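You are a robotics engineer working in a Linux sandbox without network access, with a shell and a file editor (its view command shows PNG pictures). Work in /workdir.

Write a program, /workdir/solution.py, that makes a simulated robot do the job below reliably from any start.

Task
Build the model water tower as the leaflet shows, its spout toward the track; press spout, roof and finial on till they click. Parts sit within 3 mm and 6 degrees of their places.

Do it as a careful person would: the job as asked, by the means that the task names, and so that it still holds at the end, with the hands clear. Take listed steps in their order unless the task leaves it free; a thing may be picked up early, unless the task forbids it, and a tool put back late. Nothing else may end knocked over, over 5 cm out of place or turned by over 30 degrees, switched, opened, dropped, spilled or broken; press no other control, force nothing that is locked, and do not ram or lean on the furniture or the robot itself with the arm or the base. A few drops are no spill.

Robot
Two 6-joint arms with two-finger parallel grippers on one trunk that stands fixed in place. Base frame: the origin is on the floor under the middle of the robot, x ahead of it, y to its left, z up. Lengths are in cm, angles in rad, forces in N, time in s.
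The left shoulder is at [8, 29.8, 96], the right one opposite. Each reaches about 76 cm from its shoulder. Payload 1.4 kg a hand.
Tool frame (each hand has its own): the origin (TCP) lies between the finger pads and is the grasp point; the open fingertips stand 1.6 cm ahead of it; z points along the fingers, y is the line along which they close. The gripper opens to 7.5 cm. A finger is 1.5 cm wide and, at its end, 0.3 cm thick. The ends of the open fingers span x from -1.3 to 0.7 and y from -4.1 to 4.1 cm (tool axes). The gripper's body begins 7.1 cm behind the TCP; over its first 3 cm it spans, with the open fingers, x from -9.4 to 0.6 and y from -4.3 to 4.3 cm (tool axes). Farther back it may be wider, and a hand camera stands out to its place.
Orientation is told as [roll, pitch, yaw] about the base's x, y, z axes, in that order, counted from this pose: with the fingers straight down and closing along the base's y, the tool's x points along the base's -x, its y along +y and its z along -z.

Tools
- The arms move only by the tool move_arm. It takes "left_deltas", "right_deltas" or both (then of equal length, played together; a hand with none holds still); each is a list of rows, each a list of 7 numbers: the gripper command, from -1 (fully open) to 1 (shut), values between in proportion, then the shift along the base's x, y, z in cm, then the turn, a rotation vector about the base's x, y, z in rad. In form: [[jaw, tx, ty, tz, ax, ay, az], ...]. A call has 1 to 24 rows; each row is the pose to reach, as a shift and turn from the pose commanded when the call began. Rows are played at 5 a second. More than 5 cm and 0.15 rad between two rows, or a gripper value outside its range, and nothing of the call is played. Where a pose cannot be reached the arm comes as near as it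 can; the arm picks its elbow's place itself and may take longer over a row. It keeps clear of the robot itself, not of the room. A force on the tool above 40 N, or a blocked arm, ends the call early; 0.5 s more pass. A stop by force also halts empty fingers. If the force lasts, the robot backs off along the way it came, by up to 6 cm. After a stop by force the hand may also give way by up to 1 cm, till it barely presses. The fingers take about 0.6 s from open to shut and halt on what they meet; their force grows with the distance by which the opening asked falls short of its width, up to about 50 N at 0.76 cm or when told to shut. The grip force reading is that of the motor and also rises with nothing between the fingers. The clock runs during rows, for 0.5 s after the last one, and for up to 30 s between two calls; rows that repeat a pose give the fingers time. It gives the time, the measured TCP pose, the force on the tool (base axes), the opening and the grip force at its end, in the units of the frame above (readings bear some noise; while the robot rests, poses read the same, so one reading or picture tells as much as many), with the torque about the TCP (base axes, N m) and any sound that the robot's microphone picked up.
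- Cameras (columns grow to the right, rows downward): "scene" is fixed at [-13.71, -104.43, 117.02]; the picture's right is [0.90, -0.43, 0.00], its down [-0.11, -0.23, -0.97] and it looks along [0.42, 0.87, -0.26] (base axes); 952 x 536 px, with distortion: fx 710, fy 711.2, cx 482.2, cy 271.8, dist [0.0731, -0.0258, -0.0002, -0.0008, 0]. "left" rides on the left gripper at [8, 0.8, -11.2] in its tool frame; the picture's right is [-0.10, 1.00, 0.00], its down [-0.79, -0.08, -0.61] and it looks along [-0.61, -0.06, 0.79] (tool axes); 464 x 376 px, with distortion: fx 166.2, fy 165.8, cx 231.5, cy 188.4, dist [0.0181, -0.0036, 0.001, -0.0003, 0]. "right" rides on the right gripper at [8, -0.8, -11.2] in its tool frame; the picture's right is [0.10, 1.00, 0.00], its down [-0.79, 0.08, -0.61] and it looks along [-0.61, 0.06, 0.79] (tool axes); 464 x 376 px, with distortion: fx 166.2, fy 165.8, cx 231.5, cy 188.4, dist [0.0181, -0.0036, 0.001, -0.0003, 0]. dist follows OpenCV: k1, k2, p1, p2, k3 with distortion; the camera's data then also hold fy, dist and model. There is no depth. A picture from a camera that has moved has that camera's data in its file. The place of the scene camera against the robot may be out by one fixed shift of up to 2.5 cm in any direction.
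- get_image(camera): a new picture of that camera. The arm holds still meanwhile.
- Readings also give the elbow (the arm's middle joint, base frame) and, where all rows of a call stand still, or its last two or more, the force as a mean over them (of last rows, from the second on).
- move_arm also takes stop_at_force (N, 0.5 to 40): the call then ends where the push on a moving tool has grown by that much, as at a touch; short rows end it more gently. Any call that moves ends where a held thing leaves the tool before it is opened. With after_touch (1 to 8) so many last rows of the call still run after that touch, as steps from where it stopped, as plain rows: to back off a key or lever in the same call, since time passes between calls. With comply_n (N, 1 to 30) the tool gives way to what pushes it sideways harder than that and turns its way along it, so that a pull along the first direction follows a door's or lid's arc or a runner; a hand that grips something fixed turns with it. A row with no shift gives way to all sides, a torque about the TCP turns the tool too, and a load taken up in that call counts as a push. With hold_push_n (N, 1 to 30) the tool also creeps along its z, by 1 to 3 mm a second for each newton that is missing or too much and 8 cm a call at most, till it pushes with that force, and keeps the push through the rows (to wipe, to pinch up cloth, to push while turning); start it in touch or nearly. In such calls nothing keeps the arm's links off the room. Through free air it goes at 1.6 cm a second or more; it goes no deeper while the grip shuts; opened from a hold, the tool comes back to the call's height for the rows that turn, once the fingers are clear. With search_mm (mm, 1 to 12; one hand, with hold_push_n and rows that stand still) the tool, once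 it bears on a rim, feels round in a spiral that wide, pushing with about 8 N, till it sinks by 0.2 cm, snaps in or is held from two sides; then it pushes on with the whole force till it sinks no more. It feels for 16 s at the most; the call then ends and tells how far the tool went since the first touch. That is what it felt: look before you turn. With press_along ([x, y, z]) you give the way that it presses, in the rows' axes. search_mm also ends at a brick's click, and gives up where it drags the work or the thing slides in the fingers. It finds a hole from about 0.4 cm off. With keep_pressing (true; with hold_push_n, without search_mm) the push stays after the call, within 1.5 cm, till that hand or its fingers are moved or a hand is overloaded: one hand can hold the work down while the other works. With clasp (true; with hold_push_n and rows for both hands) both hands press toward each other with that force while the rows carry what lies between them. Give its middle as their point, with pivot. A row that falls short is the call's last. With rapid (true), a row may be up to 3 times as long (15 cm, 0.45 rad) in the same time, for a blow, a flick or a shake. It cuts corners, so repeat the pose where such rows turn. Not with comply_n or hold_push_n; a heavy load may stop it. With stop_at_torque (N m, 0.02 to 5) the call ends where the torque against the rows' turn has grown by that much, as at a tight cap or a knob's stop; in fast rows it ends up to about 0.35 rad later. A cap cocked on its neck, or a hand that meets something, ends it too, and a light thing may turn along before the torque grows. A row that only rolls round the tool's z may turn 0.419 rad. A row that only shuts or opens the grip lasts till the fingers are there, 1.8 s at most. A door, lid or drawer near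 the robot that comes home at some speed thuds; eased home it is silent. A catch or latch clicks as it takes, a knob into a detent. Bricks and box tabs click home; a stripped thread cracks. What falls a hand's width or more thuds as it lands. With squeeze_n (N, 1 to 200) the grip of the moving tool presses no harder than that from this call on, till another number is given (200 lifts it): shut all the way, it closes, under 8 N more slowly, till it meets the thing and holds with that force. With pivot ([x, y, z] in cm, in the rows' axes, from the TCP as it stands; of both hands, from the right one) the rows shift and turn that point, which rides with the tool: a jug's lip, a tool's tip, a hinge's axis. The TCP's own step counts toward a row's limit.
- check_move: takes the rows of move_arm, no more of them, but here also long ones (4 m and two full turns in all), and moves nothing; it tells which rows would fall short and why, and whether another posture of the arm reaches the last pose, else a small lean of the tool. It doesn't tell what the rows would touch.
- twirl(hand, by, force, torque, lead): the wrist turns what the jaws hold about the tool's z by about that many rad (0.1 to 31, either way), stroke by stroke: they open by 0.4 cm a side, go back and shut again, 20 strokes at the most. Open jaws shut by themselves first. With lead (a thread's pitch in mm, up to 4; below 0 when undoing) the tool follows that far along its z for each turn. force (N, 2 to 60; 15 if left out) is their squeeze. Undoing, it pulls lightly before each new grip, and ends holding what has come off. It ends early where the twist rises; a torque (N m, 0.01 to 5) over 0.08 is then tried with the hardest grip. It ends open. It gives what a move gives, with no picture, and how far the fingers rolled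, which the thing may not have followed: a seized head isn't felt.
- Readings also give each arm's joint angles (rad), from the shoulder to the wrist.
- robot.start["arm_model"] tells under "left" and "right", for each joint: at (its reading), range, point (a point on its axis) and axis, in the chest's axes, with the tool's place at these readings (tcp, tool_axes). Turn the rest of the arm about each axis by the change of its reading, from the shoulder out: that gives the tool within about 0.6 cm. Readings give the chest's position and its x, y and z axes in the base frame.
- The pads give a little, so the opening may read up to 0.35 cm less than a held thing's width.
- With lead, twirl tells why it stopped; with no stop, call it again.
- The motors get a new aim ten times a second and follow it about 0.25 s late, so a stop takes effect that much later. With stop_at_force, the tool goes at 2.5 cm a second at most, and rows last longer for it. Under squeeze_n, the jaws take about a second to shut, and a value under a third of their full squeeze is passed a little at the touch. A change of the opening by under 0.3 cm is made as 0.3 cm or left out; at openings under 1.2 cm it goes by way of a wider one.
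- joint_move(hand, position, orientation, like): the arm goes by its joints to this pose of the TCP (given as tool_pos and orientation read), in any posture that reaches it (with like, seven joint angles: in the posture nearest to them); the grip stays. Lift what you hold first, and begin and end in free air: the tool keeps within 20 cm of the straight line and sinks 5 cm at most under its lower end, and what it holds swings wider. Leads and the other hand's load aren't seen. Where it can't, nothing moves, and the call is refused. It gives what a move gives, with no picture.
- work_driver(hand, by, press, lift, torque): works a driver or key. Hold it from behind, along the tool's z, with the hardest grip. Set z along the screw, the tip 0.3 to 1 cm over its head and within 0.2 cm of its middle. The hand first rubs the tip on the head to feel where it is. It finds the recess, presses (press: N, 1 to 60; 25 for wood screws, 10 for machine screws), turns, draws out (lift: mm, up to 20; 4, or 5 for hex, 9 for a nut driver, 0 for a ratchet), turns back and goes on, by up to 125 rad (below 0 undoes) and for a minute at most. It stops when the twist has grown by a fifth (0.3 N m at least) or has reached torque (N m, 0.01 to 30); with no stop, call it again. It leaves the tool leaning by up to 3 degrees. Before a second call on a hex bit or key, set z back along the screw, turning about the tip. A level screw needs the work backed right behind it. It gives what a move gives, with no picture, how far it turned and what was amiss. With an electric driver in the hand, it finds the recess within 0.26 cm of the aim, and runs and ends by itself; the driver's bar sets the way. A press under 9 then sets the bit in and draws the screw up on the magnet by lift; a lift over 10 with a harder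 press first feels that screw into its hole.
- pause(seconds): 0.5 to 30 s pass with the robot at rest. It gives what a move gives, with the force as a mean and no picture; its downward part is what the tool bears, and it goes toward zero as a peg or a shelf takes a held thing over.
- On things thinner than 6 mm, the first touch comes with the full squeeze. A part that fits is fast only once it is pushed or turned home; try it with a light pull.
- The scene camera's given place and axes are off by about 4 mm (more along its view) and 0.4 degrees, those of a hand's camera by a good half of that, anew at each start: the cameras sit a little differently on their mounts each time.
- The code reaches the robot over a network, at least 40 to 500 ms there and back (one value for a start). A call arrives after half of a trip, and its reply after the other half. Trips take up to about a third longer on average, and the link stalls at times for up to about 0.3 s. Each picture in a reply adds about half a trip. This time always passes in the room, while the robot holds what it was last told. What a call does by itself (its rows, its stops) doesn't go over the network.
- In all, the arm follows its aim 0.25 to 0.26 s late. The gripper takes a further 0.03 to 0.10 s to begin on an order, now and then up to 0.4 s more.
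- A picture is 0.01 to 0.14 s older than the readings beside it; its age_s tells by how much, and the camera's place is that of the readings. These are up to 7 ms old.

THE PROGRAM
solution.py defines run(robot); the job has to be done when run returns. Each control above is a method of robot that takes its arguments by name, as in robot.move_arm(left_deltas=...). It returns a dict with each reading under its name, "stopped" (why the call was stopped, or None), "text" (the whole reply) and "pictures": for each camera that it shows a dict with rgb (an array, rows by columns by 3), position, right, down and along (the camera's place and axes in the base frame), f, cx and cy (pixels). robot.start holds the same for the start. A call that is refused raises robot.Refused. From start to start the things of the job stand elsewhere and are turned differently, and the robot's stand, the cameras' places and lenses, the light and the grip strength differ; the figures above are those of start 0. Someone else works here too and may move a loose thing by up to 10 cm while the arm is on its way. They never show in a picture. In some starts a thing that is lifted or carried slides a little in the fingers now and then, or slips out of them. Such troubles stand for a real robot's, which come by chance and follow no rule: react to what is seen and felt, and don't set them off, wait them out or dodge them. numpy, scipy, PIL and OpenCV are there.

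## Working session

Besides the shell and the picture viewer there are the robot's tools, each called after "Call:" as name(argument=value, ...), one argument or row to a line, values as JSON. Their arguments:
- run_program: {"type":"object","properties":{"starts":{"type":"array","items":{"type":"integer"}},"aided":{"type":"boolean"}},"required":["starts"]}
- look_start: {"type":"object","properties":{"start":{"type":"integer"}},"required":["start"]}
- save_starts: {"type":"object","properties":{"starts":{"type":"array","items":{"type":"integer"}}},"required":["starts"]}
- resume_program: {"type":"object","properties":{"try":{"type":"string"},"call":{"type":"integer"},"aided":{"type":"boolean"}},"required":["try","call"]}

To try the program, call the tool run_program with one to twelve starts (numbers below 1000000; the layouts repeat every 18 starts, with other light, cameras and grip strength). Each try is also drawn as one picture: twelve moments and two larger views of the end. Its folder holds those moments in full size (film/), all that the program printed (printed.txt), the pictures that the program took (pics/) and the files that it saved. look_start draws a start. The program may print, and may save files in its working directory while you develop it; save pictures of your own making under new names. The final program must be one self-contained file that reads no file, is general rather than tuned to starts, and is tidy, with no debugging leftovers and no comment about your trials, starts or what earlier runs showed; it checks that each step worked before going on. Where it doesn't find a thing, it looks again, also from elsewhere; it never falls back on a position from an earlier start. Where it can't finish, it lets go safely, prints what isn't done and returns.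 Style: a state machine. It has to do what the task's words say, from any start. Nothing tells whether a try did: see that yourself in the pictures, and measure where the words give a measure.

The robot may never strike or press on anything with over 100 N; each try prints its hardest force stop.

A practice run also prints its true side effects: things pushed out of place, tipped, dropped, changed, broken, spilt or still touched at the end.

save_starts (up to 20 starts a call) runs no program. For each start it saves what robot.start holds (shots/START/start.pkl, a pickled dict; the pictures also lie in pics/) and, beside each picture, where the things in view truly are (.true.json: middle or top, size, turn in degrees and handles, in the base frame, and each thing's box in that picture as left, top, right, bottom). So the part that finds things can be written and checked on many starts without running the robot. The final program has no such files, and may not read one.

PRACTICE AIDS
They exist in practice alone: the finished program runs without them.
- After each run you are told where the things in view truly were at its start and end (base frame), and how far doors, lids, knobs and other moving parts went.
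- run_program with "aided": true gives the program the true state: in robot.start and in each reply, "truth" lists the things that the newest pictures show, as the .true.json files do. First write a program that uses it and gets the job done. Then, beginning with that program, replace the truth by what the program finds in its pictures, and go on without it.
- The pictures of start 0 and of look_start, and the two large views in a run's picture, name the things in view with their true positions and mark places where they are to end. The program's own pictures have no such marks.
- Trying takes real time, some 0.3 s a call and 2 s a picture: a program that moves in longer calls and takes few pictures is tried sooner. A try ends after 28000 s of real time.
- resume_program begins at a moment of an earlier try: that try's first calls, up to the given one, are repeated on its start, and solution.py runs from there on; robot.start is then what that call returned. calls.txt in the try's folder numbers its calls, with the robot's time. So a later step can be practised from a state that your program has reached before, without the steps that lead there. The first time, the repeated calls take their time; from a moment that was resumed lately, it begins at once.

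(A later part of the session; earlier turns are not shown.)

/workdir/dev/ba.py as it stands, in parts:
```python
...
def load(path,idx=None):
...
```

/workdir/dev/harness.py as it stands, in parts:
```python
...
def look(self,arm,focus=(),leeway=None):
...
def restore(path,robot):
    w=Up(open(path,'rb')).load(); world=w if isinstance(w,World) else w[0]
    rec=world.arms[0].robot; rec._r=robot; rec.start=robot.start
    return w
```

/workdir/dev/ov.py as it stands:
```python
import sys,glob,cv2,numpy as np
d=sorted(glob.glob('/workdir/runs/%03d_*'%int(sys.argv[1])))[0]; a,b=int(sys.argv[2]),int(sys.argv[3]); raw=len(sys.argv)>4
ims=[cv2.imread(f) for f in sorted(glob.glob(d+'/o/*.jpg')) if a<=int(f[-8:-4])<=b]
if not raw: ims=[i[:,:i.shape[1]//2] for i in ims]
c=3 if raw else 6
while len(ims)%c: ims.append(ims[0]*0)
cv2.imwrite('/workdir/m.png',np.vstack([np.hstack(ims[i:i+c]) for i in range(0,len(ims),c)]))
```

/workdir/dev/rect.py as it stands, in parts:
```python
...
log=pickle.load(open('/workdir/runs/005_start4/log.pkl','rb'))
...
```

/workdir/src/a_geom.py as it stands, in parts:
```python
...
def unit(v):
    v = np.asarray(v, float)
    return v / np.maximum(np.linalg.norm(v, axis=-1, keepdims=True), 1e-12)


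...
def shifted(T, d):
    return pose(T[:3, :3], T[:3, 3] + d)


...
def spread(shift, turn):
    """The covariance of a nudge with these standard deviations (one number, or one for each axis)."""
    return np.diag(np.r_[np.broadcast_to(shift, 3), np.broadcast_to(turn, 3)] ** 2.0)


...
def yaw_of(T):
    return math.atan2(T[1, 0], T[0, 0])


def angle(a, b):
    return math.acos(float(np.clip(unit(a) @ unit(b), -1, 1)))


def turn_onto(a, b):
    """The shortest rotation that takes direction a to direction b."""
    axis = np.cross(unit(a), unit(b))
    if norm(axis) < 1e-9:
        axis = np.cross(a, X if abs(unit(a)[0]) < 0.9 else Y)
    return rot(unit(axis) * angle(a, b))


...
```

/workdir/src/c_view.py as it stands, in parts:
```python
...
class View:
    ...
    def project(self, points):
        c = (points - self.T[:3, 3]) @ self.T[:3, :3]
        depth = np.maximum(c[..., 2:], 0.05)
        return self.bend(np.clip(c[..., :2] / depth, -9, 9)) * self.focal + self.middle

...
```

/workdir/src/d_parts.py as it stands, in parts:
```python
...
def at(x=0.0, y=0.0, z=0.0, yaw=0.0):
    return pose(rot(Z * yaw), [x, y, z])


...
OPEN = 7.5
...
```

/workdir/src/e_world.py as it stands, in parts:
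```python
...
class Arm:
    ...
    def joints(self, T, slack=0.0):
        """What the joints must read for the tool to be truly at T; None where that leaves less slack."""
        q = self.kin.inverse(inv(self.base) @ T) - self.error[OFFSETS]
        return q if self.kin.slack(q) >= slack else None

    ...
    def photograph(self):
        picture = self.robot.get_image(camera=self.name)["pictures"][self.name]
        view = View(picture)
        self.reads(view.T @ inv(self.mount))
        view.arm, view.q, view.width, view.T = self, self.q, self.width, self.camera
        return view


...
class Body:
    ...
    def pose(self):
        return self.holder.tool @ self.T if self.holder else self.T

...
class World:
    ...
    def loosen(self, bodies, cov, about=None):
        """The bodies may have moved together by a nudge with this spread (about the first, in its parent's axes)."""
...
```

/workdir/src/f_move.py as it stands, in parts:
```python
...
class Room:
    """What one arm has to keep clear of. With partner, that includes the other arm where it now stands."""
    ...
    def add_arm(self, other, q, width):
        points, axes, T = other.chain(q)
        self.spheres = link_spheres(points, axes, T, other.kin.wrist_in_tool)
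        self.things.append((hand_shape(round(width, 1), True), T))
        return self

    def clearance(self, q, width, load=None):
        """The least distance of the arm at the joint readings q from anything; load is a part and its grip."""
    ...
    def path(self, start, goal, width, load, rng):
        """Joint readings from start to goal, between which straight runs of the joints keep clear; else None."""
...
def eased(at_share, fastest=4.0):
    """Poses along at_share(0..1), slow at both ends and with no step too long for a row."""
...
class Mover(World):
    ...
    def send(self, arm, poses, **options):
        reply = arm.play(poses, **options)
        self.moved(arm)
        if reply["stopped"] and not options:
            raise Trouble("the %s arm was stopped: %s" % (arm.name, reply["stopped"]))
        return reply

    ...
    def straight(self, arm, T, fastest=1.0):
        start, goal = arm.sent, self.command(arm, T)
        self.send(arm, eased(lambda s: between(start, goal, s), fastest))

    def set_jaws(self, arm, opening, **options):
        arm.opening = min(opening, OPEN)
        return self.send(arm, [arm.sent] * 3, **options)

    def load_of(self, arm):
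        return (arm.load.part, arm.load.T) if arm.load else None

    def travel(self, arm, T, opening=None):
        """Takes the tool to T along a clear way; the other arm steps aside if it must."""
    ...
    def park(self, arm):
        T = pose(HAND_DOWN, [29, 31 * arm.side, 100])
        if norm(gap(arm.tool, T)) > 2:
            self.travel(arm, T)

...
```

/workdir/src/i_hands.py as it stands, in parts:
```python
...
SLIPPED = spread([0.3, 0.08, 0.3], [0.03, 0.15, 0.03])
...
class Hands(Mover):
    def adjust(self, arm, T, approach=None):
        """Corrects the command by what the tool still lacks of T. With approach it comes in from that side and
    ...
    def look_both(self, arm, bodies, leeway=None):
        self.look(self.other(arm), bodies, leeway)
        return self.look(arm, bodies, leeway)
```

```bash
cd /workdir; ls runs/002_start4/pics runs/003_start4/pics runs/005_start4/pics runs/006_start4/pics | head -150 | tr '\n' ' '; cat dev/sheet.py dev/rect.py; python - <<'E'
import pickle
for r in ['002','003','005','006']:
    try:
        l=pickle.load(open(f'/workdir/runs/{r}_start4/log.pkl','rb')); print(r,[ (i,x['tag'],x['cam']) for i,x in enumerate(l)])
    except Exception as e: print(r,e)
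E
```

```text
runs/002_start4/pics: 000_left.json 000_left.png 000_right.json 000_right.png 000_scene.json 000_scene.png  runs/003_start4/pics: 000_left.json 000_left.png 000_right.json 000_right.png 000_scene.json 000_scene.png 002_left.json 002_left.png 005_left.json 005_left.png 007_left.json 007_left.png 009_scene.json 009_scene.png  runs/005_start4/pics: 000_left.json 000_left.png 000_right.json 000_right.png 000_scene.json 000_scene.png 004_right.json 004_right.png 006_right.json 006_right.png 009_right.json 009_right.png 011_right.json 011_right.png 014_right.json 014_right.png 018_right.json 018_right.png 020_right.json 020_right.png 023_right.json 023_right.png 025_right.json 025_right.png 028_right.json 028_right.png 030_right.json 030_right.png 033_right.json 033_right.png 035_right.json 035_right.png 038_right.json 038_right.png 043_left.json 043_left.png 046_left.json 046_left.png 049_left.json 049_left.png 053_left.json 053_left.png 057_left.json 057_left.png 060_left.json 060_left.png 062_left.json 062_left.png 065_left.json 065_left.png 068_left.json 068_left.png 071_left.json 071_left.png 074_left.json 074_left.png 078_left.json 078_left.png 082_left.json 082_left.png 085_left.json 085_left.png 087_left.json 087_left.png 090_left.json 090_left.png 093_left.json 093_left.png 096_left.json 096_left.png 098_left.json 098_left.png 102_left.json 102_left.png 106_left.json 106_left.png 108_left.json 108_left.png 110_left.json 110_left.png 113_left.json 113_left.png 116_left.json 116_left.png 118_left.json 118_left.png 121_left.json 121_left.png 124_left.json 124_left.png 128_left.json 128_left.png 130_left.json 130_left.png 132_left.json 132_left.png 135_left.json 135_left.png 138_left.json 138_left.png 140_left.json 140_left.png 143_left.json 143_left.png 146_left.json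 146_left.png 150_left.json 150_left.png 152_left.json 152_left.png 154_left.json 154_left.png 157_left.json 157_left.png 159_left.json 159_left.png  runs/006_start4/pics: 000_left.json 000_left.png 000_right.json 000_right.png 000_scene.json 000_scene.png 003_scene.json import sys,pickle,numpy as np,cv2
log=pickle.load(open(sys.argv[1],'rb')); tag=sys.argv[2]; 
box=[int(v) for v in sys.argv[3].split(',')] if len(sys.argv)>3 else [0,0,464,376]
sc=float(sys.argv[4]) if len(sys.argv)>4 else 1; cols=int(sys.argv[5]) if len(sys.argv)>5 else 3
ims=[]
for i,e in enumerate(log):
    if tag in e['tag']:
        im=e['pic']['rgb'][box[1]:box[3],box[0]:box[2]]
        if e['cam']!='scene': im=im[::-1,::-1]
        im=cv2.resize(np.ascontiguousarray(im),None,fx=sc,fy=sc,interpolation=cv2.INTER_CUBIC)
        cv2.putText(im,str(i),(4,18),0,0.6,(255,255,0),2); ims.append(im)
while len(ims)%cols: ims.append(ims[0]*0)
cv2.imwrite('/workdir/m.png',np.vstack([np.hstack(ims[i:i+cols]) for i in range(0,len(ims),cols)])[...,::-1])
import sys,pickle; sys.path.insert(0,'/workdir/src')
from c_view import *
log=pickle.load(open('/workdir/runs/005_start4/log.pkl','rb'))
# picture 3: crop 72,20,392,260, rotated 180, x2
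def unc(p): return np.array([391-(p[0]+.5)/2+.5,259-(p[1]-480+.5)/2+.5])
v=View(log[3]['pic'])
uv=np.array([unc(p) for p in [(346,592),(510,757),(316,965),(166,740)]])
obj=np.array([[7.5,-8,0],[-7.5,-8,0],[-7.5,8,0],[7.5,8,0]],float)
K=np.array([[v.focal[0],0,v.middle[0]],[0,v.focal[1],v.middle[1]],[0,0,1]])
ok,r,t=cv2.solvePnP(obj,uv,K,v.dist,flags=cv2.SOLVEPNP_IPPE)
Tco=pose(rot(r.ravel()),t.ravel()); print(v.T@Tco)
v.T=inv(Tco); print(v.project(obj)-uv)
g=np.stack(np.meshgrid(np.arange(-9,9,0.02),np.arange(9,-9,-0.02),[0]),-1)[:,:,0]
im=cv2.remap(v.rgb,v.project(g).astype(np.float32),None,cv2.INTER_CUBIC)
for i in range(19):
    cv2.line(im,(i*50,0),(i*50,900),(0,255,255),1);cv2.line(im,(0,i*50),(900,i*50),(0,255,255),1)
cv2.imwrite('/workdir/m.png',im[...,::-1])
002 [Errno 2] No such file or directory: '/workdir/runs/002_start4/log.pkl'
003 [Errno 2] No such file or directory: '/workdir/runs/003_start4/log.pkl'
005 [(0, 'water tower footing', 'right'), (1, 'water tower footing', 'right'), (2, 'water tower footing', 'right'), (3, 'water tower footing', 'right'), (4, 'water tower footing', 'right'), (5, 'trestle bent', 'right'), (6, 'trestle bent', 'right'), (7, 'trestle bent', 'right'), (8, 'trestle bent', 'right'), (9, 'trestle bent', 'right'), (10, 'tower ladder', 'right'), (11, 'tower ladder', 'right'), (12, 'tower ladder', 'right'), (13, 'tower ladder', 'right'), (14, 'tank platform', 'left'), (15, 'tank platform', 'left'), (16, 'tank platform', 'left'), (17, 'tank platform', 'left'), (18, 'tank platform', 'left'), (19, 'tank platform', 'left'), (20, 'tank platform', 'left'), (21, 'tank platform', 'left'), (22, 'water tank', 'left'), (23, 'water tank', 'left'), (24, 'water tank', 'left'), (25, 'water tank', 'left'), (26, 'water tank', 'left'), (27, 'water tank', 'left'),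 (28, 'water tank', 'left'), (29, 'water tank', 'left'), (30, 'water spout', 'left'), (31, 'water spout', 'left'), (32, 'water spout', 'left'), (33, 'water spout', 'left'), (34, 'water spout', 'left'), (35, 'water spout', 'left'), (36, 'water spout', 'left'), (37, 'water spout', 'left'), (38, 'tank roof', 'left'), (39, 'tank roof', 'left'), (40, 'tank roof', 'left'), (41, 'tank roof', 'left'), (42, 'tank roof', 'left'), (43, 'tank roof', 'left'), (44, 'tank roof', 'left'), (45, 'tank roof', 'left'), (46, 'roof finial', 'left'), (47, 'roof finial', 'left'), (48, 'roof finial', 'left'), (49, 'roof finial', 'left'), (50, 'roof finial', 'left'), (51, 'roof finial', 'left'), (52, 'roof finial', 'left'), (53, 'roof finial', 'left'), (54, 'roof finial', 'left')]
006 [(0, 'grip', 'scene'), (1, 'grip', 'scene'), (2, 'grip', 'scene'), (3, 'grip', 'scene'), (4, 'grip', 'scene'), (5, 'grip', 'scene'), (6, 'jaw', 'right'), (7, 'jaw', 'right'), (8, 'jaw', 'right'), (9, 'jaw', 'right'), (10, 'jaw', 'right'), (11, 'jaw', 'right'), (12, 'small', 'right'), (13, 'small', 'right'), (14, 'small', 'right'), (15, 'small', 'right'), (16, 'small', 'right'), (17, 'small', 'right'), (18, 'small', 'right'), (19, 'small', 'right'), (20, 'small', 'right'), (21, 'small', 'right'), (22, 'small', 'right'), (23, 'small', 'right'), (24, 'small', 'right'), (25, 'small', 'right'), (26, 'small', 'right'), (27, 'small', 'right'), (28, 'small', 'right'), (29, 'small', 'right'), (30, 'small', 'right'), (31, 'small', 'right'), (32, 'small', 'right')]
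```

```bash
cd /workdir; python - <<'E'
import cv2,numpy as np
ims=[cv2.imread(f'runs/003_start4/pics/{n}_left.png')[::-1,::-1] for n in ('005','007')]
cv2.imwrite('m.png',np.hstack([cv2.resize(np.ascontiguousarray(i),None,fx=2,fy=2,interpolation=cv2.INTER_CUBIC) for i in ims]))
E
cp m.png m1.png; python dev/sheet.py runs/005_start4/log.pkl ladder 132,40,332,260 2.5 4; cp m.png m2.png;  python dev/sheet.py runs/005_start4/log.pkl roof 162,60,302,200 2.6 5; cp m.png m3.png
```

```text
(no output)
```

View /workdir/m1.png

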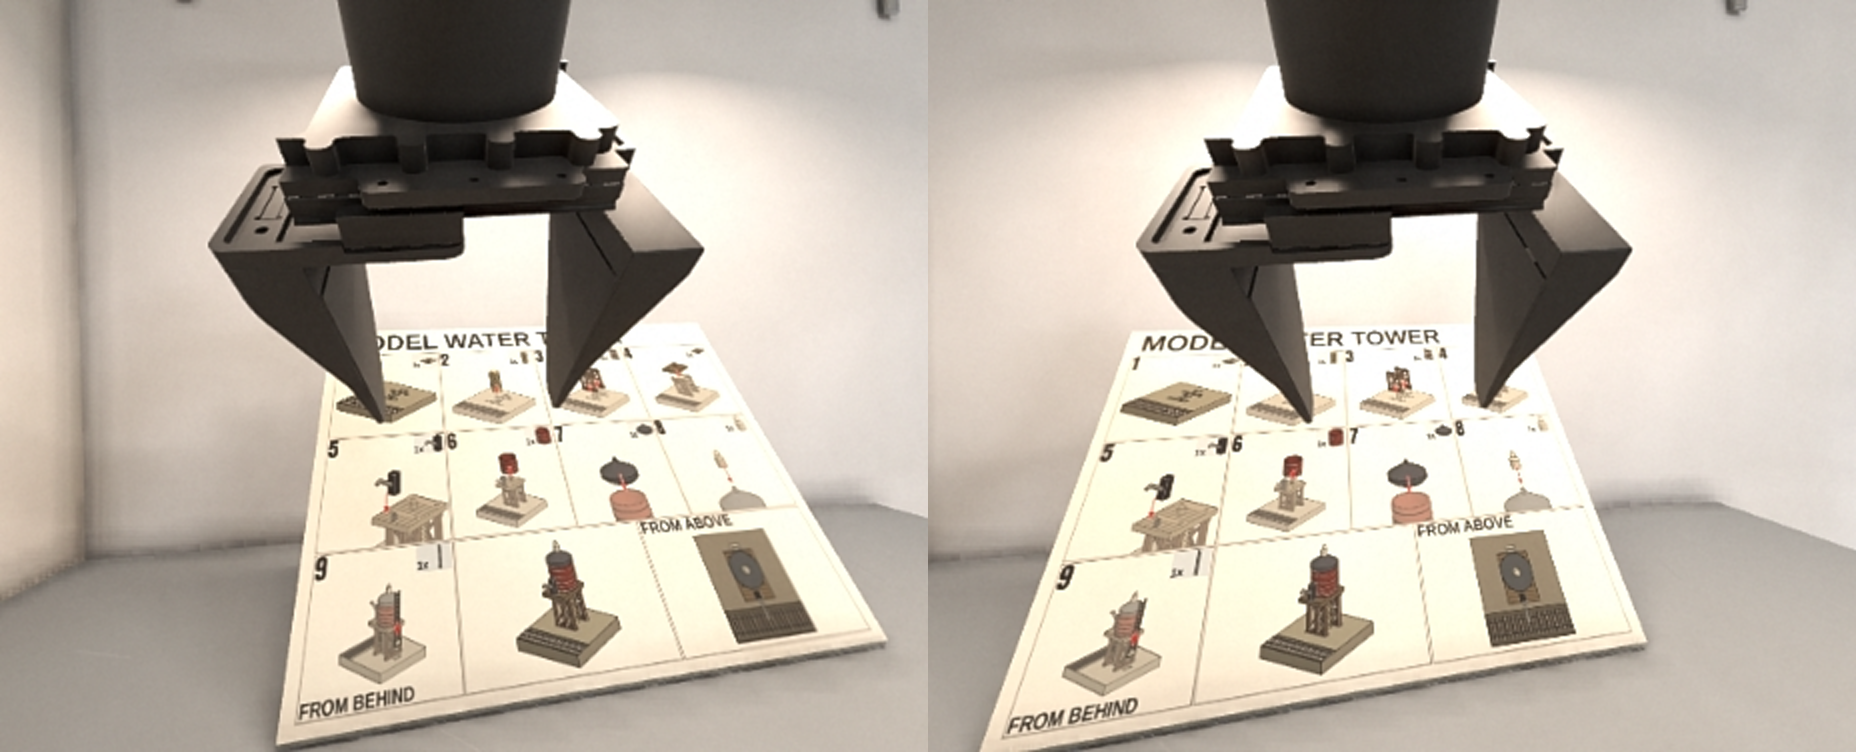

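View /workdir/m2.png

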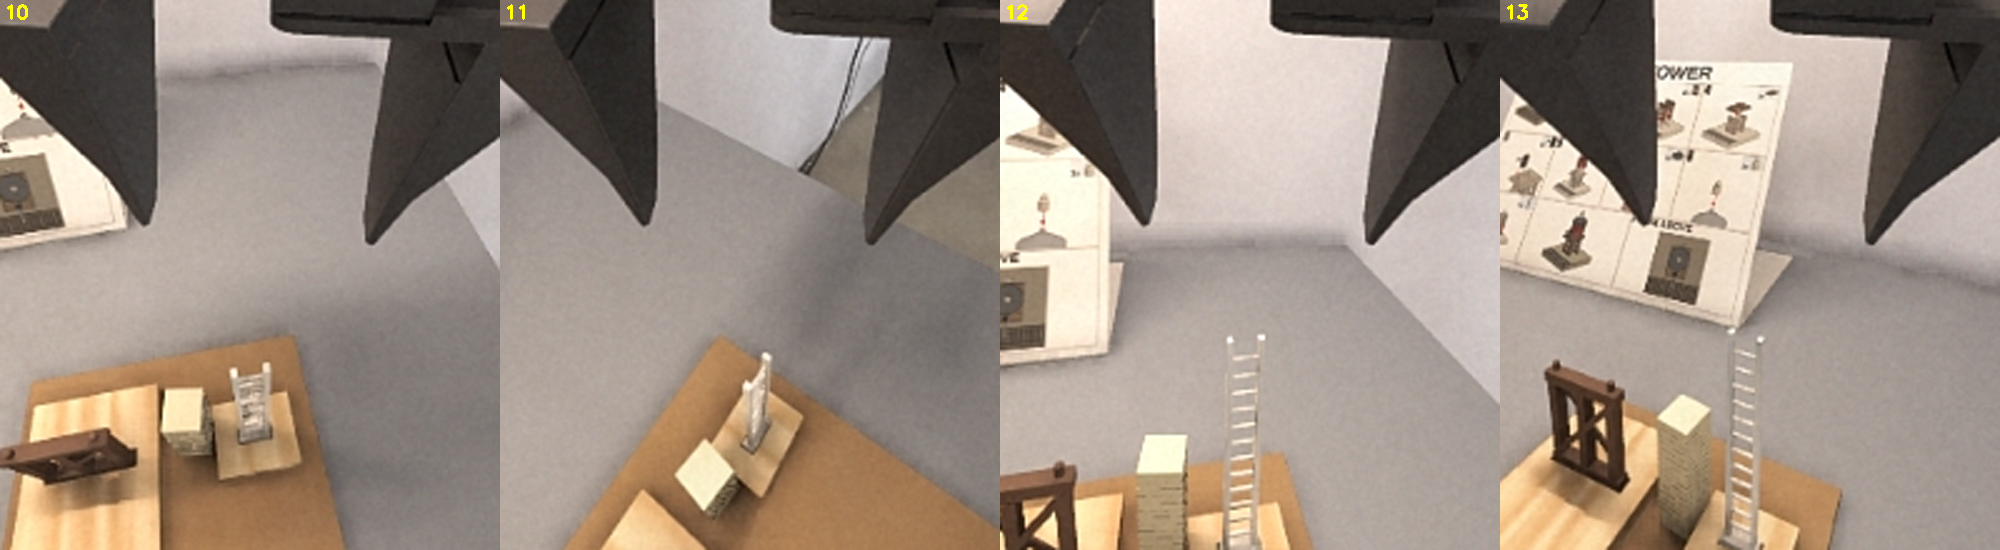

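View /workdir/m3.png

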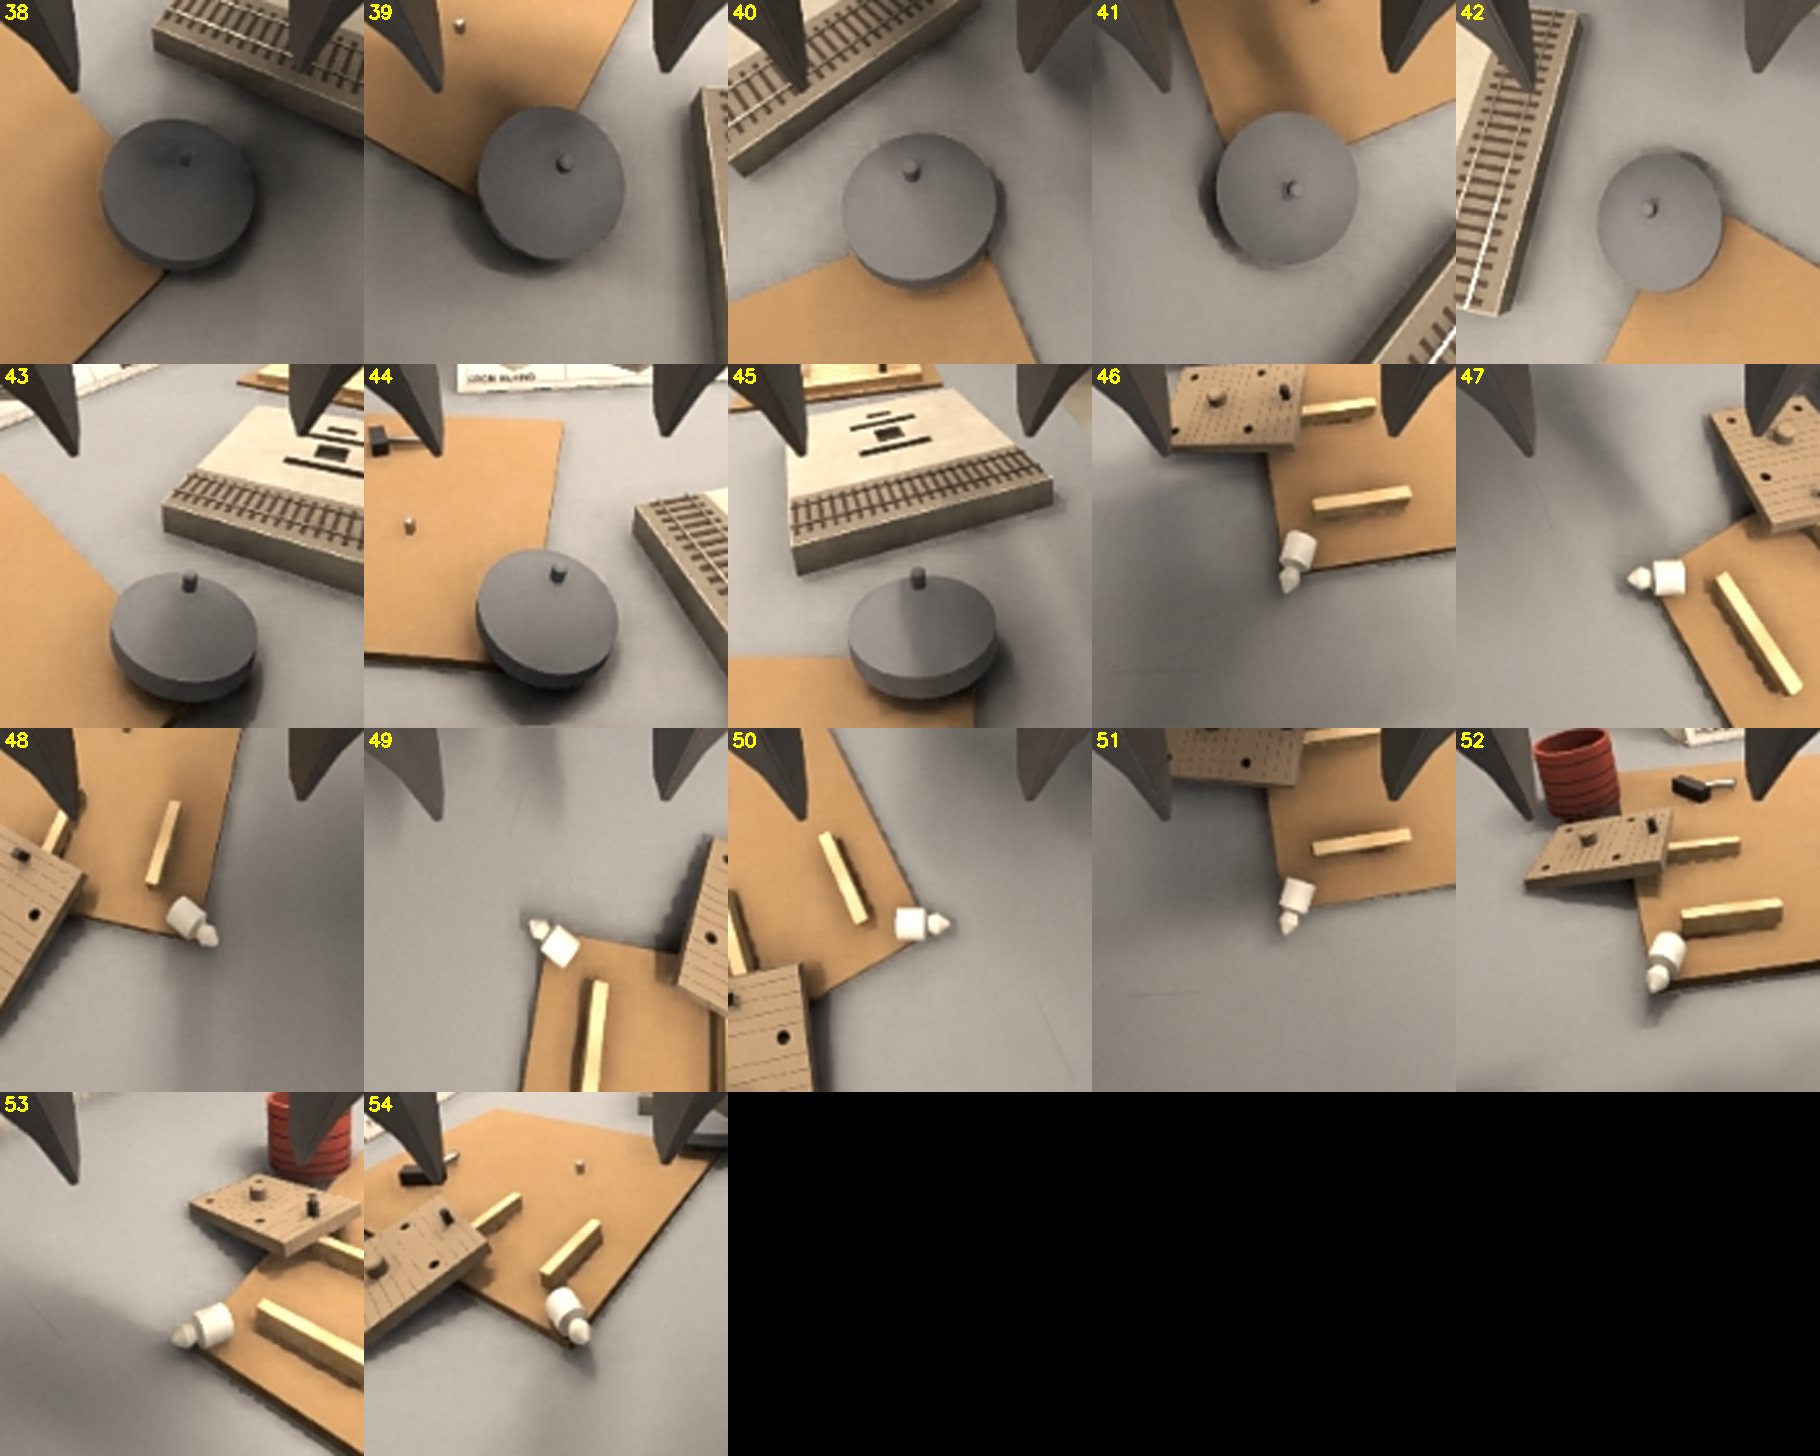

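```bash
cd /workdir; cat >> dev/harness.py <<'E'
def show(w,arm,body,tag=''):
    """hold the part's underside to the other camera"""
    other=w.other(arm); rng=np.random.default_rng(0); best=None
    w.park(other)
    for _ in range(4000):
        down=unit(np.array([0.3,-arm.side,0])+rng.normal(size=3)*.4)
        P=pose(rot(down*rng.uniform(0,7))@turn_onto(-Z,down),np.array([40,0,92])+rng.normal(size=3)*[3,5,2]); T=P@inv(body.T)
        q=arm.joints(T,.1)
        if q is None or Room(w,arm).clearance(q,arm.width,w.load_of(arm))<2.5: continue
        room=Room(w,other,partner=False).add_arm(arm,q,arm.width); room.things.append((body.shape,P)); found=[]
        for _ in range(300):
            ray=unit(-down+rng.normal(size=3)*.3); V=pose(rot(ray*rng.uniform(0,7))@turn_onto(unit([0,-.3,1]),ray),P[:3,3]-ray*14.5)@inv(other.mount)
            qq=other.joints(V,.06)
            if qq is not None and room.clearance(qq,OPEN)>1.0 and all(angle(ray,r)>.35 for r,_ in found): found.append((ray,V))
            if len(found)==3: break
        if len(found)==3: break
    w.travel(arm,T); ims=[]
    for ray,V in found:
        w.travel(other,V,OPEN); v=other.photograph(); m=v.project(body.pose[:3,3]); h=max(25,body.shape.radius*13); sc=200/h
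        ims.append(cv2.warpAffine(v.rgb.astype(np.uint8),np.array([[-sc,0,200+sc*m[0]],[0,-sc,200+sc*m[1]]]),(400,400),flags=cv2.INTER_CUBIC))
        w.look(other,[body],SLIPPED)
    cv2.imwrite('under_%s%s.png'%(body.name[:5],tag),np.hstack(ims)[...,::-1]); w.park(other)
E
cat > solution.py <<'E'
import sys; sys.path.insert(0,'/workdir/dev')
from harness import *
def run(robot):
    w,r=restore('/workdir/runs/007_start4/ck0031.pkl',robot); rec=w.arms[0].robot
    F=w.bodies[0]; b=w.bodies[4]; arm=r[0].arm
    w.set_jaws(arm,0,squeeze_n=200); print(arm.width)
    tw=r[1].twin@inv(r[0].twin)
    tool=lambda h,dx=0,dy=0: F.pose@at(dx,dy,h)@tw@inv(b.T)
    rel=lambda: gap(np.eye(4),inv(F.pose)@b.pose@inv(tw))
    for dx,dy,mode in ((0,0,0),(0.1,0,0),(0.2,0,0),(0,0.15,0),(0,-0.25,0),(.2,.2,1),(-.3,0,1)):
        w.straight(arm,tool(0.8,dx,dy)); w.look_both(arm,[b],SLIPPED)
        w.adjust(arm,tool(0.3,dx,dy),Z*.4); w.look_both(arm,[b],SLIPPED)
        print('TRY',dx,dy,rel(),'F',F.T[:3,3],yaw_of(F.T))
        s0=arm.sent; z0=arm.read[2,3]
        if mode==0:
            for d in (0.35,0.6,0.85,1.3):
                w.send(arm,[shifted(s0,-Z*(d-.1)),shifted(s0,-Z*d)])
                print('   d',d,'sunk %.2f'%(z0-arm.read[2,3]),arm.force,gap(arm.sent,arm.read)[:3])
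                if arm.force[2]>13: break
        else:
            rep=w.send(arm,[s0]*6,hold_push_n=10,search_mm=4,press_along=[0,0,-1]); print(rep['text'][:900]); print('sunk %.2f'%(z0-arm.read[2,3]))
        w.loosen([b],spread(.05,.02)); w.look_both(arm,[b],SLIPPED); print('  ->',rel(),'F',F.T[:3,3],yaw_of(F.T))
        s=arm.sent; w.send(arm,eased(lambda u: shifted(s,Z*u*(z0+.6-s[2,3])),.5)); w.loosen([b],spread(.05,.02))
    w.straight(arm,tool(3)); show(w,arm,b)
E
tail -3 runs/007_start4/calls.txt; sed -n 29,34p runs/007_start4/calls.txt | cut -c1-150
```

```text
64 78.1 s move_arm
65 78.5 s get_image
66 78.9 s get_image
29 45.8 s move_arm
30 46.1 s get_image
31 46.6 s get_image
32 48.8 s move_arm
33 49.0 s get_image
34 49.5 s get_image
```

Call:
resume_program(
  try="007_start4",
  call=31,
  aided=true,
)

```text
start 4: the program ran to its end; ended at 192 s after 100 calls; force stops 0; side effects: tower frost is still touched; picture: runs/008_start4/film.png
truly, at the start (base frame, cm): water tower footing middle [31.5, -9.4, 73.0], turned -167.0 degrees; frost casing middle [43.3, -34.7, 76.1], turned -96.0 degrees; trestle bent middle [32.4, -28.9, 76.6], turned -88.0 degrees; trestle bent middle [42.4, -28.4, 76.6], turned -88.0 degrees; tank platform middle [41.0, 25.0, 73.7], turned -25.0 degrees; water tank middle [49.3, 25.1, 74.8], turned 83.0 degrees; tower ladder middle [42.8, -38.4, 79.2], turned -88.0 degrees; water spout middle [47.2, 15.8, 73.2], turned -86.0 degrees; tank roof middle [30.8, 4.9, 74.2], turned 4.0 degrees; roof finial middle [31.7, 24.3, 73.2], turned 54.0 degrees; tank parts rack middle [41.2, 13.8, 72.8], turned -98.0 degrees; trestle parts rack middle [37.6, -33.1, 72.8], turned -88.0 degrees; water tower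 leaflet middle [69.0, -7.2, 85.3], turned -86.0 degrees
truly, at the end (base frame, cm): water tower footing middle [31.5, -9.4, 73.0], turned -168.0 degrees; frost casing middle [42.0, 2.0, 91.9], turned 171.0 degrees; trestle bent middle [32.4, -28.9, 76.6], turned -88.0 degrees; trestle bent middle [42.4, -28.4, 76.6], turned -88.0 degrees; tank platform middle [41.0, 25.0, 73.7], turned -25.0 degrees; water tank middle [49.3, 25.1, 74.8], turned 83.0 degrees; tower ladder middle [42.8, -38.4, 79.2], turned -88.0 degrees; water spout middle [47.2, 15.8, 73.2], turned -86.0 degrees; tank roof middle [30.8, 4.9, 74.2], turned 4.0 degrees; roof finial middle [31.7, 24.3, 73.2], turned 54.0 degrees; tank parts rack middle [41.2, 13.8, 72.8], turned -98.0 degrees; water tower leaflet middle [69.0, -7.2, 85.3], turned -86.0 degrees; trestle parts rack middle [37.6, -33.1, 72.8], turned -88.0 degrees
.8, -0.8]
left_mean force: [0.01, 0.08, 0.15]
left_wrist_torque: [0.02, 0.0, -0.02]
left_grip_width: 7.5
left_grasp_force: 0.0
left_joint angles: [0.716, 0.337, 0.0, 2.491, -0.565, 1.082, -0.045]
left_elbow: [14.09, 22.98, 120.89]
right_tool_pos: [31.64, -11.37, 80.19]
right_orientation: [-0.002, -0.133, 0.148]
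right_force: [2.1, 1.4, 11.5]
right_mean force: [-0.19, -0.08, 9.75]
right_wrist_torque: [-0.11, 0.11, -0.04]
right_grip_width: 1.9
right_grasp_force: 51.9
right_joint angles: [0.599, 0.422, 0.0, 2.047, 0.552, 1.63, 0.447]
right_elbow: [16.62, -22.8, 120.11]
right joints allow a turn about the tool's z of: [1.571, -2.618]
the right tool went since the first touch: [0.01, -0.02, 0.0]
chest position: [-0.02, 0.01, 96.01]
chest axes: [[1.0, 0.0, 0.0001], [0.0, 1.0, -0.0001
sunk 0.45
   #104 look l frost casing[ok m0.56 n51 s5]
   #105 look r frost casing[ok m0.64 n56 s8]
  -> [ 0.099  0.336  0.089  0.009  0.023 -0.018] F [ 31.844 -11.16   74.027] -2.924430515843322
   #108 look l frost casing[ok m0.53 n54 s2]
   #109 look r frost casing[ok m0.63 n55 s6]
   #111 look l frost casing[ok m0.54 n52 s2]
   #112 look r frost casing[ok m0.62 n55 s1]
TRY -0.3 0 [-0.256  0.097  0.322  0.003  0.001 -0.   ] F [ 31.846 -11.159  74.03 ] -2.924393038365163
time_s: 158.2
left_tool_pos: [29.92, -0.9, 81.97]
left_orientation: [-0.438, -0.901, -0.78]
left_force: [-0.1, 0.3, 0.4]
left_mean force: [0.04, 0.09, 0.06]
left_wrist_torque: [0.01, -0.02, -0.03]
left_grip_width: 7.5
left_grasp_force: 0.1
left_joint angles: [0.716, 0.337, 0.0, 2.491, -0.565, 1.082, -0.045]
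left_elbow: [14.09, 22.98, 120.89]
right_tool_pos: [32.08, -11.07, 80.18]
right_orientation: [0.014, -0.108, 0.184]
right_force: [0.4, 1.0, 11.9]
right_mean force: [-0.03, -0.38, 9.83]
right_wrist_torque: [-0.09, -0.11, -0.02]
right_grip_width: 1.9
right_grasp_force: 51.6
right_joint angles: [0.59, 0.454, 0.0, 2.004, 0.579, 1.6, 0.405]
right_elbow: [17.3, -22.49, 119.69]
right joints allow a turn about the tool's z of: [1.571, -2.618]
the right tool went since the first touch: [-0.02, 0.0, -0.01]
chest position: [-0.02, 0.01, 96.01]
chest axes: [[1.0, 0.0, 0.0001], [0.0, 1.0, 0.0], [-
sunk 0.34
   #114 look l frost casing[ok m0.57 n53 s1]
   #115 look r frost casing[ok m0.54 n54 s1]
  -> [-0.349  0.015 -0.033 -0.011 -0.     0.029] F [ 31.845 -11.159  74.032] -2.9244861026930336
   #123 look l frost casing[ok m0.64 n31 s12]
   #127 look l frost casing[ok m0.74 n68 s4]
   #130 look l frost casing[ok m0.83 n58 s3]
```

```bash
cd /workdir; grep -v '^left_\|^right_\|^chest\|look ' runs/008_start4/printed.txt; cat runs/008_start4/calls.txt | sed -n 68,76p; python dev/ov.py 8 30 60
```

```text
1.9
TRY 0 0 [-0.023 -0.054  0.423 -0.004  0.003 -0.003] F [ 31.887 -11.155  74.027] -2.92102546342113
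   d 0.35 sunk 0.33 [-1.6  0.5 -0.1] [-0.009 -0.059  0.065]
   d 0.6 sunk 0.49 [ 0.1 -0.6  4.5] [-0.039 -0.029  0.155]
   d 0.85 sunk 0.54 [ 1.1  1.  10.7] [-0.059 -0.049  0.355]
   d 1.3 sunk 1.16 [-0.5 -0.1  3.7] [-0.019 -0.069  0.185]
  -> [-0.016 -0.042 -0.782 -0.001 -0.005  0.033] F [ 31.882 -11.156  74.029] -2.9212501980274643
TRY 0.1 0 [ 0.136  0.067  0.369  0.004  0.006 -0.01 ] F [ 31.869 -11.159  74.034] -2.9222323678127995
   d 0.35 sunk 0.34 [ 0.4 -0.1  3.1] [-0.028  0.084  0.057]
   d 0.6 sunk 0.39 [2.  1.6 4.8] [0.002 0.074 0.257]
   d 0.85 sunk 0.47 [-1.5 -1.  11.2] [-0.008  0.044  0.427]
   d 1.3 sunk 0.55 [-0.9 -0.6 21.8] [-0.028  0.044  0.797]
  -> [ 0.112 -0.027 -0.141  0.006 -0.013  0.023] F [ 31.865 -11.16   74.031] -2.9225813429264274
TRY 0.2 0 [ 0.099  0.026  0.364  0.006  0.006 -0.015] F [ 31.858 -11.16   74.03 ] -2.923097969458212
   d 0.35 sunk 0.32 [0.3 0.1 2.2] [ 0.014 -0.016  0.098]
   d 0.6 sunk 0.37 [0.8 0.  8.1] [-0.006 -0.016  0.298]
   d 0.85 sunk 0.41 [ 0.2 -0.2 12.9] [-0.026 -0.026  0.508]
   d 1.3 sunk 0.54 [-1.  -0.9 25.3] [-0.046 -0.006  0.828]
  -> [ 0.074  0.01  -0.088  0.008  0.001 -0.028] F [ 31.856 -11.161  74.029] -2.923337439691182
TRY 0 0.15 [-0.022  0.204  0.247  0.003  0.005 -0.011] F [ 31.853 -11.161  74.029] -2.923677975146614
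   d 0.35 sunk 0.23 [-0.2 -1.4  4.5] [ 0.018 -0.064  0.114]
   d 0.6 sunk 0.27 [-0.7 -1.2  8.6] [ 0.008 -0.054  0.324]
   d 0.85 sunk 0.32 [-0.4  0.1 14.3] [-0.032 -0.044  0.524]
  -> [ 0.029  0.22  -0.075  0.001 -0.007 -0.03 ] F [ 31.851 -11.162  74.028] -2.9238303374304837
TRY 0 -0.25 [-0.023 -0.294  0.506 -0.002  0.004 -0.005] F [ 31.85  -11.162  74.029] -2.9240661134710275
   d 0.35 sunk 0.31 [ 0.  -0.9  1. ] [0.    0.01  0.127]
   d 0.6 sunk 0.49 [ 0.8 -0.3  5.2] [-0.01  -0.02   0.197]
   d 0.85 sunk 0.55 [ 0.3  0.2 11.3] [-0.05  -0.     0.387]
   d 1.3 sunk 0.64 [-0.5 -1.6 21.5] [-0.08  -0.03   0.747]
  -> [-0.066 -0.372 -0.161 -0.003 -0.006 -0.014] F [ 31.849 -11.162  74.029] -2.9241703687139293
TRY 0.2 0.2 [-0.033  0.323  0.439  0.013  0.042 -0.021] F [ 31.845 -11.161  74.029] -2.9243633717050117
time_s: 133.1
right joints allow a turn about the tool's z of: [1.571, -2.618]
the right tool went since the first touch: [0.01, -0.02, 0.0]
sunk 0.45
  -> [ 0.099  0.336  0.089  0.009  0.023 -0.018] F [ 31.844 -11.16   74.027] -2.924430515843322
TRY -0.3 0 [-0.256  0.097  0.322  0.003  0.001 -0.   ] F [ 31.846 -11.159  74.03 ] -2.924393038365163
time_s: 158.2
right joints allow a turn about the tool's z of: [1.571, -2.618]
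the right tool went since the first touch: [-0.02, 0.0, -0.01]
sunk 0.34
  -> [-0.349  0.015 -0.033 -0.011 -0.     0.029] F [ 31.845 -11.159  74.032] -2.9244861026930336
68 83.5 s move_arm
69 83.8 s get_image
70 84.3 s get_image
71 86.5 s move_arm
72 87.5 s move_arm
73 87.8 s get_image
74 88.3 s get_image
75 90.5 s move_arm
76 90.8 s get_image
```

View /workdir/runs/008_start4/under_frost.png

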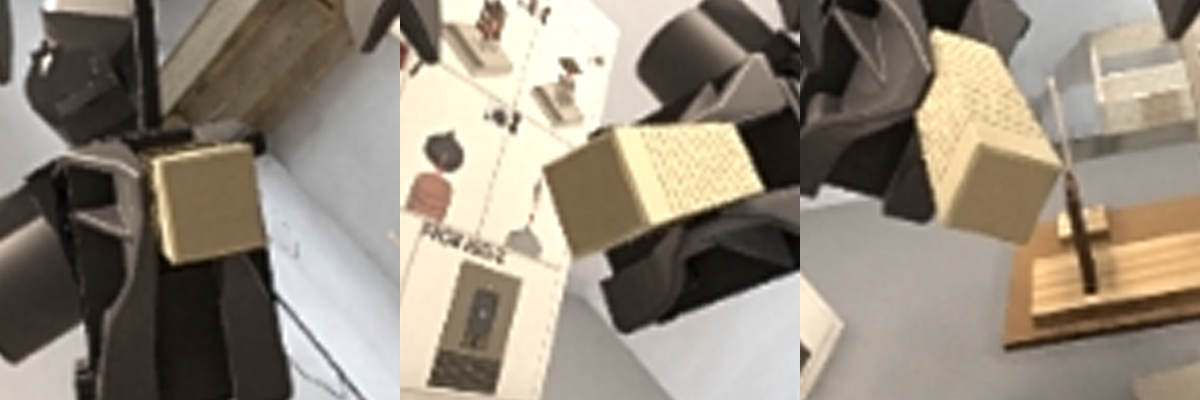

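```bash
cd /workdir; sed -n '98,116p' runs/008_start4/calls.txt; grep -n -B3 -A25 'TRY 0.2 0.2' runs/008_start4/printed.txt | cut -c1-200 | head -40;python dev/ov.py 8 33 62 raw
```

```text
98 111.7 s get_image
99 112.1 s get_image
100 114.3 s move_arm
101 114.6 s get_image
102 115.1 s get_image
103 133.1 s move_arm
104 133.4 s get_image
105 133.9 s get_image
106 135.5 s move_arm
107 136.5 s move_arm
108 136.8 s get_image
109 137.3 s get_image
110 139.6 s move_arm
111 139.9 s get_image
112 140.3 s get_image
113 158.2 s move_arm
114 158.5 s get_image
115 159.0 s get_image
116 160.4 s move_arm
62-   #99 look r frost casing[ok m0.69 n57 s3]
63-   #101 look l frost casing[ok m0.58 n52 s1]
64-   #102 look r frost casing[ok m0.70 n54 s1]
65:TRY 0.2 0.2 [-0.033  0.323  0.439  0.013  0.042 -0.021] F [ 31.845 -11.161  74.029] -2.9243633717050117
66-time_s: 133.1
67-left_tool_pos: [29.92, -0.9, 81.97]
68-left_orientation: [-0.438, -0.901, -0.78]
69-left_force: [-0.8, -0.8, -0.8]
70-left_mean force: [0.01, 0.08, 0.15]
71-left_wrist_torque: [0.02, 0.0, -0.02]
72-left_grip_width: 7.5
73-left_grasp_force: 0.0
74-left_joint angles: [0.716, 0.337, 0.0, 2.491, -0.565, 1.082, -0.045]
75-left_elbow: [14.09, 22.98, 120.89]
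76-right_tool_pos: [31.64, -11.37, 80.19]
77-right_orientation: [-0.002, -0.133, 0.148]
78-right_force: [2.1, 1.4, 11.5]
79-right_mean force: [-0.19, -0.08, 9.75]
80-right_wrist_torque: [-0.11, 0.11, -0.04]
81-right_grip_width: 1.9
82-right_grasp_force: 51.9
83-right_joint angles: [0.599, 0.422, 0.0, 2.047, 0.552, 1.63, 0.447]
84-right_elbow: [16.62, -22.8, 120.11]
85-right joints allow a turn about the tool's z of: [1.571, -2.618]
86-the right tool went since the first touch: [0.01, -0.02, 0.0]
87-chest position: [-0.02, 0.01, 96.01]
88-chest axes: [[1.0, 0.0, 0.0001], [0.0, 1.0, -0.0001
89-sunk 0.45
90-   #104 look l frost casing[ok m0.56 n51 s5]
```

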